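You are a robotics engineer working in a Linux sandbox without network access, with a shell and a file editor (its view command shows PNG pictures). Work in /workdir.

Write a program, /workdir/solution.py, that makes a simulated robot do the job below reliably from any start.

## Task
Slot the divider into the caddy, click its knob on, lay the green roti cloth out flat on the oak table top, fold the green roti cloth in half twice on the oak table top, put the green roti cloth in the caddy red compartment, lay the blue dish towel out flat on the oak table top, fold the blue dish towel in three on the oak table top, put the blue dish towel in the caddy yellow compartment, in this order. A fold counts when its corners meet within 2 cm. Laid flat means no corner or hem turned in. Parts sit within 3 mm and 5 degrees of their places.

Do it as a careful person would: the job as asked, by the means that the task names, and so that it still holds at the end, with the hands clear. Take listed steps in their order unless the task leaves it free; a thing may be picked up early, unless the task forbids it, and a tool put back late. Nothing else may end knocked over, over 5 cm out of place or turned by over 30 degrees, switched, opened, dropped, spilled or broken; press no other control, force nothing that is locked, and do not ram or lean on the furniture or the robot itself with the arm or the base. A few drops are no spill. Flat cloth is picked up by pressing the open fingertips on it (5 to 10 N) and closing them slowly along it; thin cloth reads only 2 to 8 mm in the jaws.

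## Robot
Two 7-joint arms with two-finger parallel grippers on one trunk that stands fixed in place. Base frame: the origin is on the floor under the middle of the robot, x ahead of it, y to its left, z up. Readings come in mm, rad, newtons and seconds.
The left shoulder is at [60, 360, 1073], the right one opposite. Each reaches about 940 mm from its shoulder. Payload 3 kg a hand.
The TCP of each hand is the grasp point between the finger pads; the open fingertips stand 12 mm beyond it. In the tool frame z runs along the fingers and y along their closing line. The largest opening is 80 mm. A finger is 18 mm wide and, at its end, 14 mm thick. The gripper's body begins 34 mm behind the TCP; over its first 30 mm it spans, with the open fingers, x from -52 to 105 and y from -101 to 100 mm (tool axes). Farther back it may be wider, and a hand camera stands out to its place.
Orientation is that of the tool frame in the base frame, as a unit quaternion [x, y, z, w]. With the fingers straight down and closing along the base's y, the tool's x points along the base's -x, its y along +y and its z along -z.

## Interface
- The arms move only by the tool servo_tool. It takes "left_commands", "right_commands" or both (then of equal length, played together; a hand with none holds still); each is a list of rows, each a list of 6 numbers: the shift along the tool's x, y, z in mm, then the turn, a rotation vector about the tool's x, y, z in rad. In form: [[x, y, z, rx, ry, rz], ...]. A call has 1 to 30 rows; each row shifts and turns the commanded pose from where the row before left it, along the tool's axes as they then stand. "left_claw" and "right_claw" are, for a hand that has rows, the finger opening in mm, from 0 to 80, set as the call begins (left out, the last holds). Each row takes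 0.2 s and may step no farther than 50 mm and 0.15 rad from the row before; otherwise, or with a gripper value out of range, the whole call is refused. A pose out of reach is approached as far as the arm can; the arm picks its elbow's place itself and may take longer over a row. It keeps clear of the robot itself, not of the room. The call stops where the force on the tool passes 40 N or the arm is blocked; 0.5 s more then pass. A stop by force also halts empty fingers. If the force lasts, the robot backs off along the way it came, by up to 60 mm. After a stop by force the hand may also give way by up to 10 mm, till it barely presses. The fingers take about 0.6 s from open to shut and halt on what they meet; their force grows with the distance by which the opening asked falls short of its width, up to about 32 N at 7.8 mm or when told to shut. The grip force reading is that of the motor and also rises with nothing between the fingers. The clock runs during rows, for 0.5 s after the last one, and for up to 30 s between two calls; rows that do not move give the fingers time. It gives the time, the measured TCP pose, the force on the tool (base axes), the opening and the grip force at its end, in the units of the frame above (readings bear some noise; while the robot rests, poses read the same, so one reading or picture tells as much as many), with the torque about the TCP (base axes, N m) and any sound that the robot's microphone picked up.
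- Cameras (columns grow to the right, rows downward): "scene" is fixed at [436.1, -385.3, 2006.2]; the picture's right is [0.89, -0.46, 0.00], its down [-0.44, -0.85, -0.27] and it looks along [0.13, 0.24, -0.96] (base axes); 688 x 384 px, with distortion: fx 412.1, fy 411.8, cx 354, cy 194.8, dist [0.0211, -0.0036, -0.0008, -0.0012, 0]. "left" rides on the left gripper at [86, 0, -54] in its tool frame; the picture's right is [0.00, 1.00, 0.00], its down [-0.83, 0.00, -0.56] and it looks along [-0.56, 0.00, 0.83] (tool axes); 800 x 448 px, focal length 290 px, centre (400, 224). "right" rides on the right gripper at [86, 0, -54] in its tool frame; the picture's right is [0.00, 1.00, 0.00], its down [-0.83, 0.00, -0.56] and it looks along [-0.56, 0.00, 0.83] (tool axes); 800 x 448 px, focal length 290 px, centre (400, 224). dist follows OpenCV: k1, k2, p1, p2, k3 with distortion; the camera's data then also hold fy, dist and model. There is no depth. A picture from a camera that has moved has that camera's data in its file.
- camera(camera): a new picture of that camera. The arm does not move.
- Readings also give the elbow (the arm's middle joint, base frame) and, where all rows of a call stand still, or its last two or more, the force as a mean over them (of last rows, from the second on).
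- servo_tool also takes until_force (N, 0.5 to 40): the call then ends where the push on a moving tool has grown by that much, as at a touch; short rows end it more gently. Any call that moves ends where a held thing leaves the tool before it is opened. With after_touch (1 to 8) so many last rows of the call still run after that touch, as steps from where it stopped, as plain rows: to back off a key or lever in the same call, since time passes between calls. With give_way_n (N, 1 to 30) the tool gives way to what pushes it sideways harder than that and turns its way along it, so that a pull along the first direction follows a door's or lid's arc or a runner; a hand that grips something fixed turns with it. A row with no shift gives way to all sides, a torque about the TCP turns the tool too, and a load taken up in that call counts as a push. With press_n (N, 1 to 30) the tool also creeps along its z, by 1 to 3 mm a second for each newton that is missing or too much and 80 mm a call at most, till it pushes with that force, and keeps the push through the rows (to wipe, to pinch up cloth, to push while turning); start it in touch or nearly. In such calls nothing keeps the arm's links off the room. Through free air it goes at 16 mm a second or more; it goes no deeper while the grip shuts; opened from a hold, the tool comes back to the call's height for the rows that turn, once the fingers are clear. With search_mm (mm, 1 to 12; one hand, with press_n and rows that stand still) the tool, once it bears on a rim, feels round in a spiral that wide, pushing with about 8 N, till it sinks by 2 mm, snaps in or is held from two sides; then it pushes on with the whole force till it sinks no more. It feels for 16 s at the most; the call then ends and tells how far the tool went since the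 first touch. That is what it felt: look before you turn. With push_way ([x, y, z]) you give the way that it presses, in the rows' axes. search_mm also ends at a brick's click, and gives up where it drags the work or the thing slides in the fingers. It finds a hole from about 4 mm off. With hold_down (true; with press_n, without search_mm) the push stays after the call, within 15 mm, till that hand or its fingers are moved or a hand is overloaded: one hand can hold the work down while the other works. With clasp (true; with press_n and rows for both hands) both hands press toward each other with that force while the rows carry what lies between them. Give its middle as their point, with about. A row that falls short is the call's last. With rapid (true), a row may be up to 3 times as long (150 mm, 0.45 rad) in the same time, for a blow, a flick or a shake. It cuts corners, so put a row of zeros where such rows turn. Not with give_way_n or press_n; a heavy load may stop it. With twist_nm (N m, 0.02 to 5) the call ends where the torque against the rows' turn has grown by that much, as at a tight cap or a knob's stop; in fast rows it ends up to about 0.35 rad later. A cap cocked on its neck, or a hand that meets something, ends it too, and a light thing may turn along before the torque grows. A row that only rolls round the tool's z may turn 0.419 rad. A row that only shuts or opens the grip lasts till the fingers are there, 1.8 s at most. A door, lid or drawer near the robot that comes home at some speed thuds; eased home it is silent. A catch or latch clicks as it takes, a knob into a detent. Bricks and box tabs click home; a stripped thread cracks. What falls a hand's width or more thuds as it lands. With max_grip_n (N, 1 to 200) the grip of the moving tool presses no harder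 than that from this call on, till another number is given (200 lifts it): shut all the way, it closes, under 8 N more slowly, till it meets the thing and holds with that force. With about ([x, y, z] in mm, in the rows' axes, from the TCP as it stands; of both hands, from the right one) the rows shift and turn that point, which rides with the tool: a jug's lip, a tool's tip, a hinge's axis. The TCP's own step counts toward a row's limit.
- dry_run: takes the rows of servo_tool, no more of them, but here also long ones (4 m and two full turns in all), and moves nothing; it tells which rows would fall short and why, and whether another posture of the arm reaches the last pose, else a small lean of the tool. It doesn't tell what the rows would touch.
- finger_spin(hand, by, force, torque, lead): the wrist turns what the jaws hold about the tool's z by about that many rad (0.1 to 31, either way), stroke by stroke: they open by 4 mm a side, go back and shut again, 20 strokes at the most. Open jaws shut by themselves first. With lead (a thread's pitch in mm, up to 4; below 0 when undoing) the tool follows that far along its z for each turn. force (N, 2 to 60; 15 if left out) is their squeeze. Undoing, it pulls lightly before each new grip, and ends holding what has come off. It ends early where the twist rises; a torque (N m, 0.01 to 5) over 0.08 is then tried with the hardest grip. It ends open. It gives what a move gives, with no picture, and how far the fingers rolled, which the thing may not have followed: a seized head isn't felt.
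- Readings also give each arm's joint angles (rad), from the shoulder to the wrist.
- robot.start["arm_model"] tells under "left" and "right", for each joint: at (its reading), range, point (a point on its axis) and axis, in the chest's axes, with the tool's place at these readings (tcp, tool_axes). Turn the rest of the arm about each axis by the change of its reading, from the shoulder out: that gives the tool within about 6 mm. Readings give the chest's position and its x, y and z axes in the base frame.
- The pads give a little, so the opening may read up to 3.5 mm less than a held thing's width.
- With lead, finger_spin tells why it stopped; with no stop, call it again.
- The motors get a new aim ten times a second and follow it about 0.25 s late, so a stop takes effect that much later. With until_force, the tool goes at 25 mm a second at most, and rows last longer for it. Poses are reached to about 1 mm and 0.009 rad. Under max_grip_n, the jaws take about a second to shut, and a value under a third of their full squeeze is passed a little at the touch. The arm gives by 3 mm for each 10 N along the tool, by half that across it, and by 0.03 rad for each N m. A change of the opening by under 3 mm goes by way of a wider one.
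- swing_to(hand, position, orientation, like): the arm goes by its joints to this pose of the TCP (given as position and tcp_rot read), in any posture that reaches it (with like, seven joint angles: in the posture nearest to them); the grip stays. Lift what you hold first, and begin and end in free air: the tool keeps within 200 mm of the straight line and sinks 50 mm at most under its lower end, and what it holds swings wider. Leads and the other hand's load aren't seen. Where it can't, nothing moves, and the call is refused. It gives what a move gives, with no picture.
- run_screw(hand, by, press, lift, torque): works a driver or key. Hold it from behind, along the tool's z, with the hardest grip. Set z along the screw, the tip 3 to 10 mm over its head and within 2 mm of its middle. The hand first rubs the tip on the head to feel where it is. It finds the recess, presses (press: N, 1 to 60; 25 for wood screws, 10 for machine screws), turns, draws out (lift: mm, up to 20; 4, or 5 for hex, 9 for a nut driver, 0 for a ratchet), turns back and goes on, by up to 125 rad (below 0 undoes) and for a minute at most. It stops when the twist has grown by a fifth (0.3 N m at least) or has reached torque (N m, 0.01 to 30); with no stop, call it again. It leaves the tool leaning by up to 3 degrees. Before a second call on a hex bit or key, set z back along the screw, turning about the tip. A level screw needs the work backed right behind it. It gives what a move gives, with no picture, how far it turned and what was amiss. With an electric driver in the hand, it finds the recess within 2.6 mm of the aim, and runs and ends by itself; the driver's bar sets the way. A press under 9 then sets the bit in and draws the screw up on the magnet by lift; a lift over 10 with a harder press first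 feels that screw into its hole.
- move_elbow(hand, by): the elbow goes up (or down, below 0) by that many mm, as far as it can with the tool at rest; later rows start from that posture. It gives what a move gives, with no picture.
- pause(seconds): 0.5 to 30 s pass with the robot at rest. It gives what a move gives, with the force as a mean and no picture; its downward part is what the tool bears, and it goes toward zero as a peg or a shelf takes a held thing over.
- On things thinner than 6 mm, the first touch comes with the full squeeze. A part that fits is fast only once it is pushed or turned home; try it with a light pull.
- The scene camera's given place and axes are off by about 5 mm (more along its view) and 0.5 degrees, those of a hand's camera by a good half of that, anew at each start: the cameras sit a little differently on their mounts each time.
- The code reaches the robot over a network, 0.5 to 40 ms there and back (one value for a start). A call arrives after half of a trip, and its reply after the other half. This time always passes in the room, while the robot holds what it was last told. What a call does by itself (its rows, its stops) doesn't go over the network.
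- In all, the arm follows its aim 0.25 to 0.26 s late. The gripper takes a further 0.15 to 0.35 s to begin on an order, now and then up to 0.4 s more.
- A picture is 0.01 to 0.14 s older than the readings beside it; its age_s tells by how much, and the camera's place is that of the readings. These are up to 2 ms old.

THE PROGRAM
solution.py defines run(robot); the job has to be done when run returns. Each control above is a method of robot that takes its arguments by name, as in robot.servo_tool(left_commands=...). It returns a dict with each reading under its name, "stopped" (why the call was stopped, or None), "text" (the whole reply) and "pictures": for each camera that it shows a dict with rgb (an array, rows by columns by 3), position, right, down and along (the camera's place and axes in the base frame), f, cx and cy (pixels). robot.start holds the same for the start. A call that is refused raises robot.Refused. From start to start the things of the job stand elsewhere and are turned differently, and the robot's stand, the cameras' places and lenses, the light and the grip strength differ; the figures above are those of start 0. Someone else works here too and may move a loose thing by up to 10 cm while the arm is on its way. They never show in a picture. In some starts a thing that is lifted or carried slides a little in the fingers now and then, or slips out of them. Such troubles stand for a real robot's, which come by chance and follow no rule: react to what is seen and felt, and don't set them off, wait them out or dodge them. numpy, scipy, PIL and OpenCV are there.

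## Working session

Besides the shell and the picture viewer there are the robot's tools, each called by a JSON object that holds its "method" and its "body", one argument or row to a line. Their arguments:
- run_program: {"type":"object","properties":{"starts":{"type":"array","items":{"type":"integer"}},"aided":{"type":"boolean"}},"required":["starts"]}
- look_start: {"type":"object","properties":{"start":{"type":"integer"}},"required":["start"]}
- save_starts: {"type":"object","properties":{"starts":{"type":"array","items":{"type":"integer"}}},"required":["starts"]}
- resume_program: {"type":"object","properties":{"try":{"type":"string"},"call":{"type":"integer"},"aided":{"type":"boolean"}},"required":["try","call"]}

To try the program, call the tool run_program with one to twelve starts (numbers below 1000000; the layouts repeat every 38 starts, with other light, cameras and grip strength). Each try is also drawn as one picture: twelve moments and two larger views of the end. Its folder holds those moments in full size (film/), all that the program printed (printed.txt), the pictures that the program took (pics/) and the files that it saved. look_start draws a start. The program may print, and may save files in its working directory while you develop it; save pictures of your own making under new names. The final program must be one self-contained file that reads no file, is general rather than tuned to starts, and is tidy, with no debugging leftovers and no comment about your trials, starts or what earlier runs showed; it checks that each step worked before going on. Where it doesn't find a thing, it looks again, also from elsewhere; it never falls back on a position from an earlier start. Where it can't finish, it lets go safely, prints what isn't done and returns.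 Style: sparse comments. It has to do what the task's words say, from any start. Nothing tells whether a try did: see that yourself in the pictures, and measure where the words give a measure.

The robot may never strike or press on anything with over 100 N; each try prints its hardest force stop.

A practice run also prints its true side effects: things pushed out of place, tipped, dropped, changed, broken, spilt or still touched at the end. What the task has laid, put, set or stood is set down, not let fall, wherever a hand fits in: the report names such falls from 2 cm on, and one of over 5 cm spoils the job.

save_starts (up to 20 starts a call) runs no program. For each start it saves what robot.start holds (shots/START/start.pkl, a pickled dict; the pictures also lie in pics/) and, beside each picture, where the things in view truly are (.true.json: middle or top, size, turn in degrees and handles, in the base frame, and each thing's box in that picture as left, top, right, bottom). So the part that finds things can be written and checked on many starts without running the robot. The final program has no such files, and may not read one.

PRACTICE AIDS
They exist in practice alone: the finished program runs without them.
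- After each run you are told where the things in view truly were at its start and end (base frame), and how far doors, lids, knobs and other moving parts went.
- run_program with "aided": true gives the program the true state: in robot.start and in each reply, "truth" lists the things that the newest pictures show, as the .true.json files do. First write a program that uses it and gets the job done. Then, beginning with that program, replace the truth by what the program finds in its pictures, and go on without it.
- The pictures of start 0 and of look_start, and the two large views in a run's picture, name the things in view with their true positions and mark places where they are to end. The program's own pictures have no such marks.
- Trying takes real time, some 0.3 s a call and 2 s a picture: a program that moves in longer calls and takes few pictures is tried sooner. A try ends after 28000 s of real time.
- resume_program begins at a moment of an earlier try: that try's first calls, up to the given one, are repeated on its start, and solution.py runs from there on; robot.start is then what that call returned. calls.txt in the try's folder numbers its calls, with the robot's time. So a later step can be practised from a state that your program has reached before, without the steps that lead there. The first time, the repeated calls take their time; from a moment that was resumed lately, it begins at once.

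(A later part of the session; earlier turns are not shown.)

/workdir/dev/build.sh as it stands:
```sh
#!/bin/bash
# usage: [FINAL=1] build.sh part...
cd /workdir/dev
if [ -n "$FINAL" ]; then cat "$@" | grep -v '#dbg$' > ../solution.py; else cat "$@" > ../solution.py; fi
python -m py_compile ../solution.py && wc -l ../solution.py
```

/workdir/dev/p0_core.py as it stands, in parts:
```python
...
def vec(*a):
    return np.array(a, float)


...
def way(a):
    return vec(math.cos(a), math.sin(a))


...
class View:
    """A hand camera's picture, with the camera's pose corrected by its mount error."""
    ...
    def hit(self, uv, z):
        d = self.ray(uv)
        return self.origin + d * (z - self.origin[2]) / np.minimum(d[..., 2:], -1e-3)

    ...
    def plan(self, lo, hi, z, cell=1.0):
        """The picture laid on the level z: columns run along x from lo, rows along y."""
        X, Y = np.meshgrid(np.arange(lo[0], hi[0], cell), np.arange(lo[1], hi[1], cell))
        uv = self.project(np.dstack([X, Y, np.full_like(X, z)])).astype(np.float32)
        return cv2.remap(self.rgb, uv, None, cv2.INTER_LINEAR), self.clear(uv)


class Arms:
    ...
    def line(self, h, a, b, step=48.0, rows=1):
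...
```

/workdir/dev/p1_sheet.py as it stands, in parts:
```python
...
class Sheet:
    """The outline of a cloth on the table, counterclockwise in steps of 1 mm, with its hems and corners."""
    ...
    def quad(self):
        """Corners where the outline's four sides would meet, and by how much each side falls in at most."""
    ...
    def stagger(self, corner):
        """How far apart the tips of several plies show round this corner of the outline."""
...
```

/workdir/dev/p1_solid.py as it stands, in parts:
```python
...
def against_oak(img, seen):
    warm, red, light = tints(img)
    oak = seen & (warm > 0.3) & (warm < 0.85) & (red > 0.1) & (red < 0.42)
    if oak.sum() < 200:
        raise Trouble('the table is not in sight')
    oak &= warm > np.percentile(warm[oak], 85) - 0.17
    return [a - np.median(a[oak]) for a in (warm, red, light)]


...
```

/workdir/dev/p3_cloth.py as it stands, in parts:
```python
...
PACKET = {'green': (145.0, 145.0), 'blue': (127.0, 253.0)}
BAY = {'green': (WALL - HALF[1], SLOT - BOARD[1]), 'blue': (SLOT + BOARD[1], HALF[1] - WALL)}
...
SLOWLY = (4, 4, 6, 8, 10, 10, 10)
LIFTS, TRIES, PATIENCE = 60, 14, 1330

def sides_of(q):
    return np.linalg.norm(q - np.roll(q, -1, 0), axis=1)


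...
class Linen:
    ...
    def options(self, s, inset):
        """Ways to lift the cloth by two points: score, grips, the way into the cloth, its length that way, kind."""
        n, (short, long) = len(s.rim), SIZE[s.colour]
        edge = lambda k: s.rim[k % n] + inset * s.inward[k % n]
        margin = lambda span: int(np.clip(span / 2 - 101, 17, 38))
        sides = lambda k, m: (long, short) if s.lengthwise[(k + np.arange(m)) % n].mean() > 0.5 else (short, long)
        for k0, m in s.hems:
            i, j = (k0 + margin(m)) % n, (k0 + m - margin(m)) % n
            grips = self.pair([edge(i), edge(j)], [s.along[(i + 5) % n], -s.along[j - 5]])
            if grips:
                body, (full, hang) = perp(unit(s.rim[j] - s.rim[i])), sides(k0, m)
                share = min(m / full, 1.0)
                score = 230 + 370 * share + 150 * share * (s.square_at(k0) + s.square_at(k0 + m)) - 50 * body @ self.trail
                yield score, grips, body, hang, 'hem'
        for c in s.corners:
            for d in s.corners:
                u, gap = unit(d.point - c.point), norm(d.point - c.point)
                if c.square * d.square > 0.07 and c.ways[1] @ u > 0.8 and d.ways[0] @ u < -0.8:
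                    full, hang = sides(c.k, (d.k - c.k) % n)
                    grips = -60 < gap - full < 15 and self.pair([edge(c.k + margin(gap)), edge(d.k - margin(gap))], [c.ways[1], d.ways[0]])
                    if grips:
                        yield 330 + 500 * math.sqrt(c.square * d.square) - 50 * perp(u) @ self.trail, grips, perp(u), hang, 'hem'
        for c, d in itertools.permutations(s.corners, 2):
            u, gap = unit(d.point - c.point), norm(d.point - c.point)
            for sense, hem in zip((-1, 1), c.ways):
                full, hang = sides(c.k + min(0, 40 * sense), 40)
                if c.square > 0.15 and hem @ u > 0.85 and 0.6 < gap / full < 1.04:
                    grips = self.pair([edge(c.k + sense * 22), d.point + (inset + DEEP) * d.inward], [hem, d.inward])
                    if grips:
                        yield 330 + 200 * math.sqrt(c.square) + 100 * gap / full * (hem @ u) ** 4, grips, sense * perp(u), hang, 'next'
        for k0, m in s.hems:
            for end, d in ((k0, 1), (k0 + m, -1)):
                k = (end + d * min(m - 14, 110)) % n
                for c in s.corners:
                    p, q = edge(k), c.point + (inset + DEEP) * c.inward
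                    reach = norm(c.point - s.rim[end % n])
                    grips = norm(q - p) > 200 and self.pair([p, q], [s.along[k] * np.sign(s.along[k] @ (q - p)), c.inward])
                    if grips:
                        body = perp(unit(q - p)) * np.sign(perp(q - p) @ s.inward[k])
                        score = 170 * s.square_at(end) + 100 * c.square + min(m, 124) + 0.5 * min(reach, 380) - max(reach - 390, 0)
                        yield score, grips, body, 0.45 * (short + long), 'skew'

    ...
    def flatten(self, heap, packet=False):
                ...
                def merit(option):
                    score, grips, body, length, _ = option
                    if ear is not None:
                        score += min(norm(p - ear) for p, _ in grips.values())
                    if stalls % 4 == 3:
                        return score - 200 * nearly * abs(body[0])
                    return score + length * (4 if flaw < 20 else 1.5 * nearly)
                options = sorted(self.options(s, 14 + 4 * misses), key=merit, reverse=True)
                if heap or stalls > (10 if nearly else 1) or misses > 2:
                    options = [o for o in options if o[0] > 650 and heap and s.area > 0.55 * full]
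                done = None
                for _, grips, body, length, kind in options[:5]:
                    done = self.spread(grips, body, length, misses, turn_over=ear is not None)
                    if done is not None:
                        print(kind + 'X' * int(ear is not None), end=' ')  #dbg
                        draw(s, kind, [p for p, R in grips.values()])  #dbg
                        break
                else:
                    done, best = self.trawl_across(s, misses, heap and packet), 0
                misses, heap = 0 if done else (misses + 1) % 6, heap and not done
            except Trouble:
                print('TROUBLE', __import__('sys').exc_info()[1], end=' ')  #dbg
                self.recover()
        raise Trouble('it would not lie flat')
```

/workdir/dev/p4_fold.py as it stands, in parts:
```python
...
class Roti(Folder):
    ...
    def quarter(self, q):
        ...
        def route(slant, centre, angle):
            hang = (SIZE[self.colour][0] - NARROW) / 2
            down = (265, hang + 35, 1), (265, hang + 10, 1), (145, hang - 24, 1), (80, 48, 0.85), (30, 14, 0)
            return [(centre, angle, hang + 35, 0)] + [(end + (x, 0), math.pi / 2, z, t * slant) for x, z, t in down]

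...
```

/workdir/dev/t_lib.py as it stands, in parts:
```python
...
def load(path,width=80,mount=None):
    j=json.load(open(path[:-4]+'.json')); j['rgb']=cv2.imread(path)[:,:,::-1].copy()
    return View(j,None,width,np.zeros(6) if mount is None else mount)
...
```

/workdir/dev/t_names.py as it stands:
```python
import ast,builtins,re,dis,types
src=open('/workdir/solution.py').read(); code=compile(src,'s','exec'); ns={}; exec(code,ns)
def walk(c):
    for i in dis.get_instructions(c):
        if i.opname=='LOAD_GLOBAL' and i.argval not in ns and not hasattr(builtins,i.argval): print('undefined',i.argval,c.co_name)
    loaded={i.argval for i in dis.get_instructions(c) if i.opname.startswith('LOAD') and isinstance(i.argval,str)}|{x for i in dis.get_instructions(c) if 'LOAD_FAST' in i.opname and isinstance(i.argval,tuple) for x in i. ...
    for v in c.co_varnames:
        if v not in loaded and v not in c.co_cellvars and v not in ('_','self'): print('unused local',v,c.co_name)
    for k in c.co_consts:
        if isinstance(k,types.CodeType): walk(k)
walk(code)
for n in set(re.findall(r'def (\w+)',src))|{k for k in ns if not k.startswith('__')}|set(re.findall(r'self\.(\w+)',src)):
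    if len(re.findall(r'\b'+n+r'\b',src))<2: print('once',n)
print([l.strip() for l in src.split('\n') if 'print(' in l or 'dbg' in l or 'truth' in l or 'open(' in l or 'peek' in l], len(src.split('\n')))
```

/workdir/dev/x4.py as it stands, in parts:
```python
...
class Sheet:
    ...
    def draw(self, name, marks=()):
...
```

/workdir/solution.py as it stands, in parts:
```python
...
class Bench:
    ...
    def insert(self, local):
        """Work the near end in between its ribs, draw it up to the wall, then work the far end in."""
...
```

```bash
cd /workdir; python - <<'E'
def sub(f, pairs):
    s=open(f).read()
    for a,b in pairs:
        assert s.count(a)>=1,(f,a,s.count(a))
        s=s.replace(a,b)
    open(f,'w').write(s)
sub('dev/p4_fold.py',[("z, t * slant)","z, -t * slant)")])
sub('dev/p3_cloth.py',[(", its length that way, kind.",", its length that way."),(", hang, 'hem'",", hang"),(", hang, 'next'",", hang"),("(short + long), 'skew'","(short + long)"),
("score, grips, body, length, _ = option","score, grips, body, length = option"),("for _, grips, body, length, kind in","for _, grips, body, length in"),
("print(kind + 'X'","print('two' + 'X'"),("draw(s, kind,","draw(s, 'two',")])
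E
grep -n "def spot_divider" -A6 dev/p1_solid.py | grep warm; n=$(grep -n "def spot_divider" -A6 dev/p1_solid.py | grep "warm, red, light" | cut -d- -f1); sed -i "${n}s/warm, red, light/_, red, light/" dev/p1_solid.py
FINAL=1 dev/build.sh p0_core.py p1_solid.py p1_sheet.py p2_rigid.py p3_cloth.py p4_fold.py p5_main.py; python dev/t_names.py; cp solution.py dev/sol_052.py; grep -n "yield .*grips" solution.py; head -30 dev/t_mock4.py | cut -c1-200; (timeout 40 python dev/t_mock3.py 2>&1 | tail -3 | cut -c1-200)
```

```text
166-    warm, red, light = against_oak(img, seen)
1596 ../solution.py
unused local view edges
unused local pose edges
unused local opening plans
unused local opening plans
["print(f'Starting over with the {self.colour} cloth: {reason}')", "print(f'Not done ({reason}):', '; '.join(STEPS[fitted + sum(cloth.done for cloth in cloths):]))", "print(f'The hands may not be clear ({reason})')"] 1597
1066:                yield score, grips, body, hang
1074:                        yield 330 + 500 * math.sqrt(c.square * d.square) - 50 * perp(u) @ self.trail, grips, perp(u), hang
1082:                        yield 330 + 200 * math.sqrt(c.square) + 100 * gap / full * (hem @ u) ** 4, grips, sense * perp(u), hang
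1093:                        yield score, grips, body, 0.45 * (short + long)
exec(open('/workdir/dev/t_opt.py').read().split("if __name__")[0])
m.CLOSE=False; m.draw=lambda *x:None
for name,cad in (('040_start156',(480,-327.4)),('040_start161',(579.9,-277.3)),('040_start160',(530,-378))):
    d='/workdir/runs/'+name; G=setup(d,'blue'); a=G.arms
    G.bench.caddy=(m.at(cad,730),np.eye(3))
    for n in range(len(glob.glob(d+'/k*.pkl')),0,-1):
        v=view(d,n)
        if abs(v.origin[2]-1090)<6:
            s=sheet(G,v,'blue'); q=s.quad()[0]; break
    print(name,np.round(q).tolist())
    def roomy(poses):
        poses=list(poses); r=[G.bench.room(p+m.HAND@R.T,hollow=True) for p,R in poses]; k=int(np.argmin(r))
        print('  ',round(r[k],1),k,len(r),poses[k][0].round(),poses[k][1][:,2].round(2)); return r[k]>3
    G.roomy=roomy; G.pinch=lambda *x,**k:True
    try: G.stow(q)
    except m.Trouble as e: print(e)
3 green 14 [730. -50.] ok  [0. 0.] | 3 blue 0 [730. -50.] ok  [0. 0.] | 
4 green 14 [630.   0.] ok  [0. 0.] | 4 blue 0 [630.   0.] ok  [0. 0.] | 
5 green 14 [630.   0.] ok  [0. 0.] | 5 blue 0 [630.   0.] ok  [0. 0.] | 
```

{"method": "run_program", "body": {
  "starts": [351,352,353,354,355,356,357,358]
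}}

```text
start 351: the program ran to its end; ended at 1366 s after 693 calls; force stops 0; side effects: none; picture: runs/052_start351/film.png
truly, at the start (base frame, mm): caddy divider middle [839.0, -167.0, 767.0], turned -11.0 degrees; divider knob middle [749.0, -45.0, 742.0], turned -82.0 degrees; green roti cloth middle [525.0, 403.0, 749.0]; oak table top top [730.0, 50.0, 730.0], turned -90.0 degrees; caddy red compartment top [580.0, -367.0, 736.0], turned -90.0 degrees; blue dish towel middle [785.0, 248.0, 749.0]; caddy yellow compartment top [580.0, -180.0, 736.0], turned -90.0 degrees; linen caddy middle [580.0, -278.0, 755.0], turned -90.0 degrees; divider holder middle [839.0, -167.0, 741.0], turned -101.0 degrees
truly, at the end (base frame, mm): caddy divider middle [580.0, -269.0, 767.0], turned -90.0 degrees; divider knob middle [580.0, -269.0, 799.0], turned -107.0 degrees; green roti cloth middle [546.0, -365.0, 743.0]; oak table top top [730.0, 50.0, 730.0], turned -90.0 degrees; caddy red compartment top [580.0, -367.0, 736.0], turned -90.0 degrees; blue dish towel middle [519.0, 281.0, 736.0]; caddy yellow compartment top [580.0, -180.0, 736.0], turned -90.0 degrees; chilli cup middle [590.0, 725.0, 753.0], turned -90.0 degrees; turmeric cup middle [675.0, 725.0, 753.0], turned -90.0 degrees; linen caddy middle [580.0, -277.0, 755.0], turned -90.0 degrees; saffron cup middle [760.0, 725.0, 753.0], turned -90.0 degrees
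Starting over with the green cloth: its corners do not meet (outline 132, 157, 182, 147 mm)
Starting over with the green cloth: its lower half would not lie straight
Starting over with the blue cloth: its corners do not meet (outline 247, 136, 262, 122 mm)
Starting over with the blue cloth: its corners do not meet (outline 252, 135, 267, 127 mm)
Not done (it would not lie flat): lay the towel flat; fold the towel; put the towel into the yellow compartment

start 352: the program ran to its end; ended at 718 s after 388 calls; force stops 0; side effects: none; picture: runs/052_start352/film.png
truly, at the start (base frame, mm): caddy divider middle [765.0, -244.0, 767.0], turned 21.0 degrees; divider knob middle [738.0, 24.0, 742.0], turned 7.0 degrees; green roti cloth middle [431.0, 416.0, 748.0]; oak table top top [630.0, 0.0, 730.0], turned -90.0 degrees; caddy red compartment top [480.0, -417.0, 736.0], turned -90.0 degrees; blue dish towel middle [728.0, 300.0, 748.0]; caddy yellow compartment top [480.0, -230.0, 736.0], turned -90.0 degrees; linen caddy middle [480.0, -328.0, 755.0], turned -90.0 degrees; divider holder middle [765.0, -244.0, 741.0], turned -69.0 degrees
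truly, at the end (base frame, mm): caddy divider middle [480.0, -320.0, 767.0], turned -90.0 degrees; divider knob middle [480.0, -320.0, 799.0], turned -22.0 degrees; green roti cloth middle [433.0, -409.0, 741.0]; oak table top top [630.0, 0.0, 730.0], turned -90.0 degrees; caddy red compartment top [480.0, -417.0, 736.0], turned -90.0 degrees; blue dish towel middle [473.0, -238.0, 741.0]; caddy yellow compartment top [480.0, -230.0, 736.0], turned -90.0 degrees; linen caddy middle [480.0, -328.0, 755.0], turned -90.0 degrees; turmeric cup middle [575.0, 675.0, 753.0], turned -90.0 degrees; divider holder middle [765.0, -244.0, 741.0], turned -68.0 degrees; saffron cup middle [660.0, 675.0, 753.0], turned -90.0 degrees

start 353: the program ran to its end; ended at 1342 s after 715 calls; force stops 0; side effects: none; picture: runs/052_start353/film.png
truly, at the start (base frame, mm): caddy divider middle [796.0, -308.0, 767.0], turned -14.0 degrees; divider knob middle [683.0, -179.0, 742.0], turned -165.0 degrees; green roti cloth middle [513.0, 256.0, 743.0]; oak table top top [680.0, -100.0, 730.0], turned -90.0 degrees; caddy red compartment top [530.0, -517.0, 736.0], turned -90.0 degrees; blue dish towel middle [800.0, 187.0, 749.0]; caddy yellow compartment top [530.0, -330.0, 736.0], turned -90.0 degrees; divider holder middle [796.0, -308.0, 741.0], turned -104.0 degrees; linen caddy middle [530.0, -428.0, 755.0], turned -90.0 degrees
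truly, at the end (base frame, mm): caddy divider middle [531.0, -421.0, 767.0], turned -90.0 degrees; divider knob middle [531.0, -421.0, 799.0], turned 178.0 degrees; green roti cloth middle [491.0, -519.0, 744.0]; oak table top top [680.0, -100.0, 730.0], turned -90.0 degrees; caddy red compartment top [530.0, -518.0, 736.0], turned -90.0 degrees; blue dish towel middle [597.0, 103.0, 732.0]; caddy yellow compartment top [530.0, -331.0, 736.0], turned -90.0 degrees; linen caddy middle [530.0, -428.0, 755.0], turned -90.0 degrees; divider holder middle [795.0, -308.0, 741.0], turned -104.0 degrees
Starting over with the green cloth: its corners do not meet (outline 161, 175, 149, 156 mm)
Starting over with the blue cloth: its corners do not meet (outline 126, 265, 147, 263 mm)
Not done (it would not lie flat): lay the towel flat; fold the towel; put the towel into the yellow compartment

start 354: the program ran to its end; ended at 904 s after 489 calls; force stops 3, the hardest at 40 N; side effects: none; picture: runs/052_start354/film.png
truly, at the start (base frame, mm): caddy divider middle [787.0, -269.0, 767.0], turned -2.0 degrees; divider knob middle [693.0, 32.0, 742.0], turned 45.0 degrees; green roti cloth middle [464.0, 338.0, 747.0]; oak table top top [680.0, 0.0, 730.0], turned -90.0 degrees; caddy red compartment top [530.0, -417.0, 736.0], turned -90.0 degrees; blue dish towel middle [750.0, 289.0, 747.0]; caddy yellow compartment top [530.0, -230.0, 736.0], turned -90.0 degrees; linen caddy middle [530.0, -328.0, 755.0], turned -90.0 degrees
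truly, at the end (base frame, mm): caddy divider middle [530.0, -319.0, 767.0], turned -90.0 degrees; divider knob middle [530.0, -319.0, 799.0], turned 14.0 degrees; green roti cloth middle [494.0, -424.0, 744.0]; oak table top top [680.0, 0.0, 730.0], turned -90.0 degrees; caddy red compartment top [530.0, -417.0, 736.0], turned -90.0 degrees; blue dish towel middle [532.0, -242.0, 741.0]; caddy yellow compartment top [530.0, -230.0, 736.0], turned -90.0 degrees; linen caddy middle [530.0, -328.0, 755.0], turned -90.0 degrees; chilli cup middle [540.0, 675.0, 753.0], turned -90.0 degrees; divider holder middle [787.0, -269.0, 741.0], turned -92.0 degrees; turmeric cup middle [625.0, 675.0, 753.0], turned -90.0 degrees; saffron cup middle [710.0, 675.0, 753.0], turned -90.0 degrees; nigella cup middle [540.0, 755.0, 753.0], turned -90.0 degrees; sumac cup middle [625.0, 755.0, 753.0], turned -90.0 degrees; cumin cup middle [710.0, 755.0, 753.0], turned -90.0 degrees

start 355: the program ran to its end; ended at 1425 s after 731 calls; force stops 10, the hardest at 44 N; side effects: none; picture: runs/052_start355/film.png
truly, at the start (base frame, mm): caddy divider middle [841.0, -260.0, 767.0], turned -4.0 degrees; divider knob middle [615.0, -59.0, 742.0], turned -120.0 degrees; green roti cloth middle [489.0, 334.0, 747.0]; oak table top top [680.0, -50.0, 730.0], turned -90.0 degrees; caddy red compartment top [530.0, -467.0, 736.0], turned -90.0 degrees; blue dish towel middle [811.0, 221.0, 747.0]; caddy yellow compartment top [530.0, -280.0, 736.0], turned -90.0 degrees; linen caddy middle [530.0, -378.0, 755.0], turned -90.0 degrees; divider holder middle [841.0, -260.0, 741.0], turned -94.0 degrees
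truly, at the end (base frame, mm): caddy divider middle [530.0, -370.0, 767.0], turned -90.0 degrees; divider knob middle [530.0, -370.0, 799.0], turned -148.0 degrees; green roti cloth middle [489.0, -470.0, 742.0]; oak table top top [680.0, -50.0, 730.0], turned -90.0 degrees; caddy red compartment top [529.0, -467.0, 736.0], turned -90.0 degrees; blue dish towel middle [524.0, -294.0, 740.0]; caddy yellow compartment top [529.0, -280.0, 736.0], turned -90.0 degrees; linen caddy middle [529.0, -378.0, 755.0], turned -90.0 degrees; chilli cup middle [540.0, 625.0, 753.0], turned -90.0 degrees; turmeric cup middle [625.0, 625.0, 753.0], turned -90.0 degrees; saffron cup middle [710.0, 625.0, 753.0], turned -90.0 degrees; divider holder middle [843.0, -260.0, 741.0], turned -94.0 degrees
Starting over with the green cloth: its corners do not meet (outline 158, 145, 149, 149 mm)
Starting over with the green cloth: a pose was out of reach

start 356: the program ran to its end; ended at 1356 s after 701 calls; force stops 0; side effects: none; picture: runs/052_start356/film.png
truly, at the start (base frame, mm): caddy divider middle [823.0, -183.0, 767.0], turned -15.0 degrees; divider knob middle [690.0, -73.0, 742.0], turned -84.0 degrees; green roti cloth middle [427.0, 408.0, 746.0]; oak table top top [630.0, 0.0, 730.0], turned -90.0 degrees; caddy red compartment top [480.0, -417.0, 736.0], turned -90.0 degrees; blue dish towel middle [726.0, 217.0, 748.0]; caddy yellow compartment top [480.0, -230.0, 736.0], turned -90.0 degrees; linen caddy middle [480.0, -328.0, 755.0], turned -90.0 degrees; divider holder middle [823.0, -183.0, 741.0], turned -105.0 degrees
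truly, at the end (base frame, mm): caddy divider middle [481.0, -319.0, 767.0], turned -90.0 degrees; green roti cloth middle [611.0, 146.0, 732.0]; oak table top top [630.0, 0.0, 730.0], turned -90.0 degrees; blue dish towel middle [658.0, 468.0, 737.0]; caddy yellow compartment top [480.0, -229.0, 736.0], turned -90.0 degrees; divider holder middle [822.0, -182.0, 741.0], turned -105.0 degrees
Starting over with the green cloth: its corners do not meet (outline 297, 129, 294, 138 mm)
Starting over with the green cloth: its corners do not meet (outline 298, 130, 291, 150 mm)
Starting over with the green cloth: its corners do not meet (outline 157, 164, 147, 146 mm)
Starting over with the green cloth: a pose was out of reach
Not done (it would not lie flat): lay the roti cloth flat; fold the roti cloth; put the roti cloth into the red compartment; lay the towel flat; fold the towel; put the towel into the yellow compartment

start 357: the program ran to its end; ended at 1350 s after 690 calls; force stops 0; side effects: none; picture: runs/052_start357/film.png
truly, at the start (base frame, mm): caddy divider middle [711.0, -220.0, 767.0], turned 0.0 degrees; divider knob middle [839.0, -25.0, 742.0], turned -12.0 degrees; green roti cloth middle [473.0, 384.0, 748.0]; oak table top top [630.0, 0.0, 730.0], turned -90.0 degrees; caddy red compartment top [480.0, -417.0, 736.0], turned -90.0 degrees; blue dish towel middle [705.0, 340.0, 746.0]; caddy yellow compartment top [480.0, -230.0, 736.0], turned -90.0 degrees; divider holder middle [711.0, -220.0, 741.0], turned -90.0 degrees; linen caddy middle [480.0, -328.0, 755.0], turned -90.0 degrees
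truly, at the end (base frame, mm): caddy divider middle [479.0, -320.0, 767.0], turned -90.0 degrees; divider knob middle [479.0, -320.0, 799.0], turned -35.0 degrees; green roti cloth middle [627.0, 109.0, 734.0]; oak table top top [630.0, 0.0, 730.0], turned -90.0 degrees; caddy red compartment top [480.0, -418.0, 736.0], turned -90.0 degrees; blue dish towel middle [700.0, 466.0, 744.0]; caddy yellow compartment top [480.0, -231.0, 736.0], turned -90.0 degrees; divider holder middle [711.0, -220.0, 741.0], turned -90.0 degrees
Starting over with the green cloth: its corners do not meet (outline 157, 153, 150, 149 mm)
Starting over with the green cloth: its corners do not meet (outline 150, 163, 148, 146 mm)
Not done (it would not lie flat): lay the roti cloth flat; fold the roti cloth; put the roti cloth into the red compartment; lay the towel flat; fold the towel; put the towel into the yellow compartment

start 358: the program ran to its end; ended at 1381 s after 738 calls; force stops 0; side effects: none; picture: runs/052_start358/film.png
truly, at the start (base frame, mm): caddy divider middle [756.0, -204.0, 767.0], turned 3.0 degrees; divider knob middle [670.0, -82.0, 742.0], turned 70.0 degrees; green roti cloth middle [415.0, 422.0, 748.0]; oak table top top [630.0, 0.0, 730.0], turned -90.0 degrees; caddy red compartment top [480.0, -417.0, 736.0], turned -90.0 degrees; blue dish towel middle [720.0, 337.0, 749.0]; caddy yellow compartment top [480.0, -230.0, 736.0], turned -90.0 degrees; linen caddy middle [480.0, -328.0, 755.0], turned -90.0 degrees; divider holder middle [756.0, -204.0, 741.0], turned -87.0 degrees
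truly, at the end (base frame, mm): caddy divider middle [480.0, -320.0, 767.0], turned -90.0 degrees; divider knob middle [480.0, -320.0, 799.0], turned 46.0 degrees; green roti cloth middle [439.0, -415.0, 742.0]; oak table top top [630.0, 0.0, 730.0], turned -90.0 degrees; caddy red compartment top [480.0, -418.0, 736.0], turned -90.0 degrees; blue dish towel middle [645.0, 474.0, 737.0]; caddy yellow compartment top [479.0, -231.0, 736.0], turned -90.0 degrees; linen caddy middle [480.0, -328.0, 755.0], turned -90.0 degrees; divider holder middle [756.0, -205.0, 741.0], turned -87.0 degrees
Starting over with the green cloth: its corners do not meet (outline 153, 162, 150, 148 mm)
Starting over with the green cloth: a pose was out of reach
Starting over with the green cloth: its corners do not meet (outline 152, 140, 150, 138 mm)
Starting over with the green cloth: its corners do not meet (outline 144, 149, 149, 145 mm)
Not done (it would not lie flat): lay the roti cloth flat; fold the roti cloth; put the roti cloth into the red compartment; lay the towel flat; fold the towel; put the towel into the yellow compartment
```

```bash
cd /workdir; sed -i 's/60, 14, 1330/60, 14, 6000/' dev/p3_cloth.py solution.py; ls runs/052_start352/pics | head -5; ls runs/052_start352/pics | wc -l; cat $(ls runs/052_start352/pics/*.json | tail -1) | head -c 700; echo; sed -n 50,62p dev/p0_core.py; sed -n 1,22p dev/p1_sheet.py; cat > dev/t_fin.py <<'E'
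import sys,glob,json,os,cv2,numpy as np
sys.path.insert(0,'/workdir'); import solution as m
CAD={351:(580,-277.5),352:(480,-328),353:(530,-428),354:(530,-328),355:(529.5,-378),356:(480,-328),357:(480,-328),358:(480,-328)}
def views(d):
    for f in sorted(glob.glob(d+'/pics/*.png'),key=lambda f:int(os.path.basename(f).split('_')[0])):
        if 'scene' in f: continue
        j=json.load(open(f[:-4]+'.json')); v=m.View.__new__(m.View)
        v.origin=np.array(j['position'],float); v.axes=np.array([j['right'],j['down'],j['along']]).T; v.f=j['f']; v.centre=np.array([j['cx'],j['cy']]); v.width=80; v.file=f
        yield int(os.path.basename(f).split('_')[0]),v
def packets(d,col,cad):
    table=np.array(cad)+[150,328]
    for n,v in views(d):
        h=v.origin[2]-730
        if v.axes[2,2]>-0.9 or not 250<h<400: continue
        v.rgb=np.ascontiguousarray(cv2.imread(v.file)[:,:,::-1])
        fence=None; z=732; c=v.hit(np.array([400,200]),732)[:2]
        if abs(h-300)<9 and 'right' in v.file and abs(v.origin[1]-(cad[1]+np.mean(m.BAY[col])-40))<40:
            fence=np.array([cad+m.vec(x*145,y) for x,y in zip((-1,1,1,-1),np.repeat(m.BAY[col]+m.vec(2,-2),2))]); z=739.5
        elif c[1]<table[1]-80: continue
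        try: s=m.Sheet(v,col,np.maximum(table-m.TABLE+10,c-300),np.minimum(table+m.TABLE-10,c+300),z,fence)
        except m.Trouble: continue
        if s.area and 0.7<s.area/np.prod(m.PACKET[col])<1.35 and (fence is not None or s.quad()[1].max()<30): yield n,v,s,z
if __name__=='__main__':
  col=sys.argv[1]; ims=[]
  for d in sorted(glob.glob('/workdir/runs/%s*'%sys.argv[2])):
    for n,v,s,z in packets(d,col,np.array(CAD[int(d[-3:])])):
        q,dents=s.quad(); sp=[s.stagger(p) for p in q]
        H=np.ptp(s.rim,axis=0).max()/2+14; lo=(s.rim.min(0)+s.rim.max(0))/2-H; S=280 if col=='green' else 495; cell=2*H/S
        im=np.ascontiguousarray(v.plan(lo,lo+2*H+1,z,cell)[0][:S,:S,::-1]); im=np.clip(im*(215/np.percentile(im,97)),0,255).astype(np.uint8)
        im=np.ascontiguousarray(im.transpose(1,0,2)[::-1,::-1]); cv2.line(im,(5,6),(5+int(20/cell),6),(0,255,255),2)
        cv2.putText(im,'%s/%d d%d s%s %s'%(d[-3:],n,dents.max(),','.join('%d'%x for x in sp),' '.join('%d'%x for x in m.sides_of(q))),(2,S-4),0,0.38,(0,255,255),1); ims.append(im)
  N=7 if col=='green' else 4
  ims+=[ims[0]*0]*(-len(ims)%N)
  cv2.imwrite('/workdir/view/%s.png'%col,np.vstack([np.hstack(ims[k:k+N]) for k in range(0,len(ims),N)]))
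E
python dev/t_fin.py green 052_ & python dev/t_fin.py blue 052_; wait
```

```text
000_left.json
000_left.png
000_right.json
000_right.png
000_scene.json
96
{"position": [477.4, -272.6, 1027.0], "right": [-1.0, 0.0047, -0.006], "down": [0.0031, 0.9706, 0.2406], "along": [0.007, 0.2405, -0.9706], "f": 290.2, "cx": 400.0, "cy": 224.0, "age_s": 0.118}
    return vec(-v[1], v[0])


def wrap(a, period=2 * math.pi):
    return (a + period / 2) % period - period / 2


def turn(axis, angle):
    return Rot.from_rotvec(unit(axis) * angle).as_matrix()


def tool(yaw=0.0, lean=0.0, toward=None):
    """Fingers down, camera looking toward yaw; the fingers then lean to that heading or to `toward`."""


class Corner:
    """A tip of a cloth's outline; `square` tells how much it looks like a corner of the weave."""

    def __init__(self, sheet, k):
        n = len(sheet.rim)
        sides = [(k + d * np.arange(8, 30)) % n for d in (-1, 1)]
        self.k, self.point = k, sheet.rim[k]
        self.ways = [d * unit(sheet.along[s].mean(0)) for d, s in zip((-1, 1), sides)]
        angle = math.acos(np.clip(-self.ways[0] @ self.ways[1], -1, 1))
        skew = np.mean([sheet.skew[s].mean() for s in sides])
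        blunt = max(0.0, angle - sheet.bend[k])
        self.square = math.exp(-((angle - math.pi / 2) / 0.45) ** 2 - (skew / 0.28) ** 2 - (blunt / 0.4) ** 2)
        self.inward = unit(sheet.rim[(k + 20) % n] + sheet.rim[k - 20] - 2 * self.point)


class Sheet:
    """The outline of a cloth on the table, counterclockwise in steps of 1 mm, with its hems and corners."""

    def __init__(self, view, colour, lo, hi, z, fence=None):
        self.lo, self.colour = np.array(lo, float), colour
```

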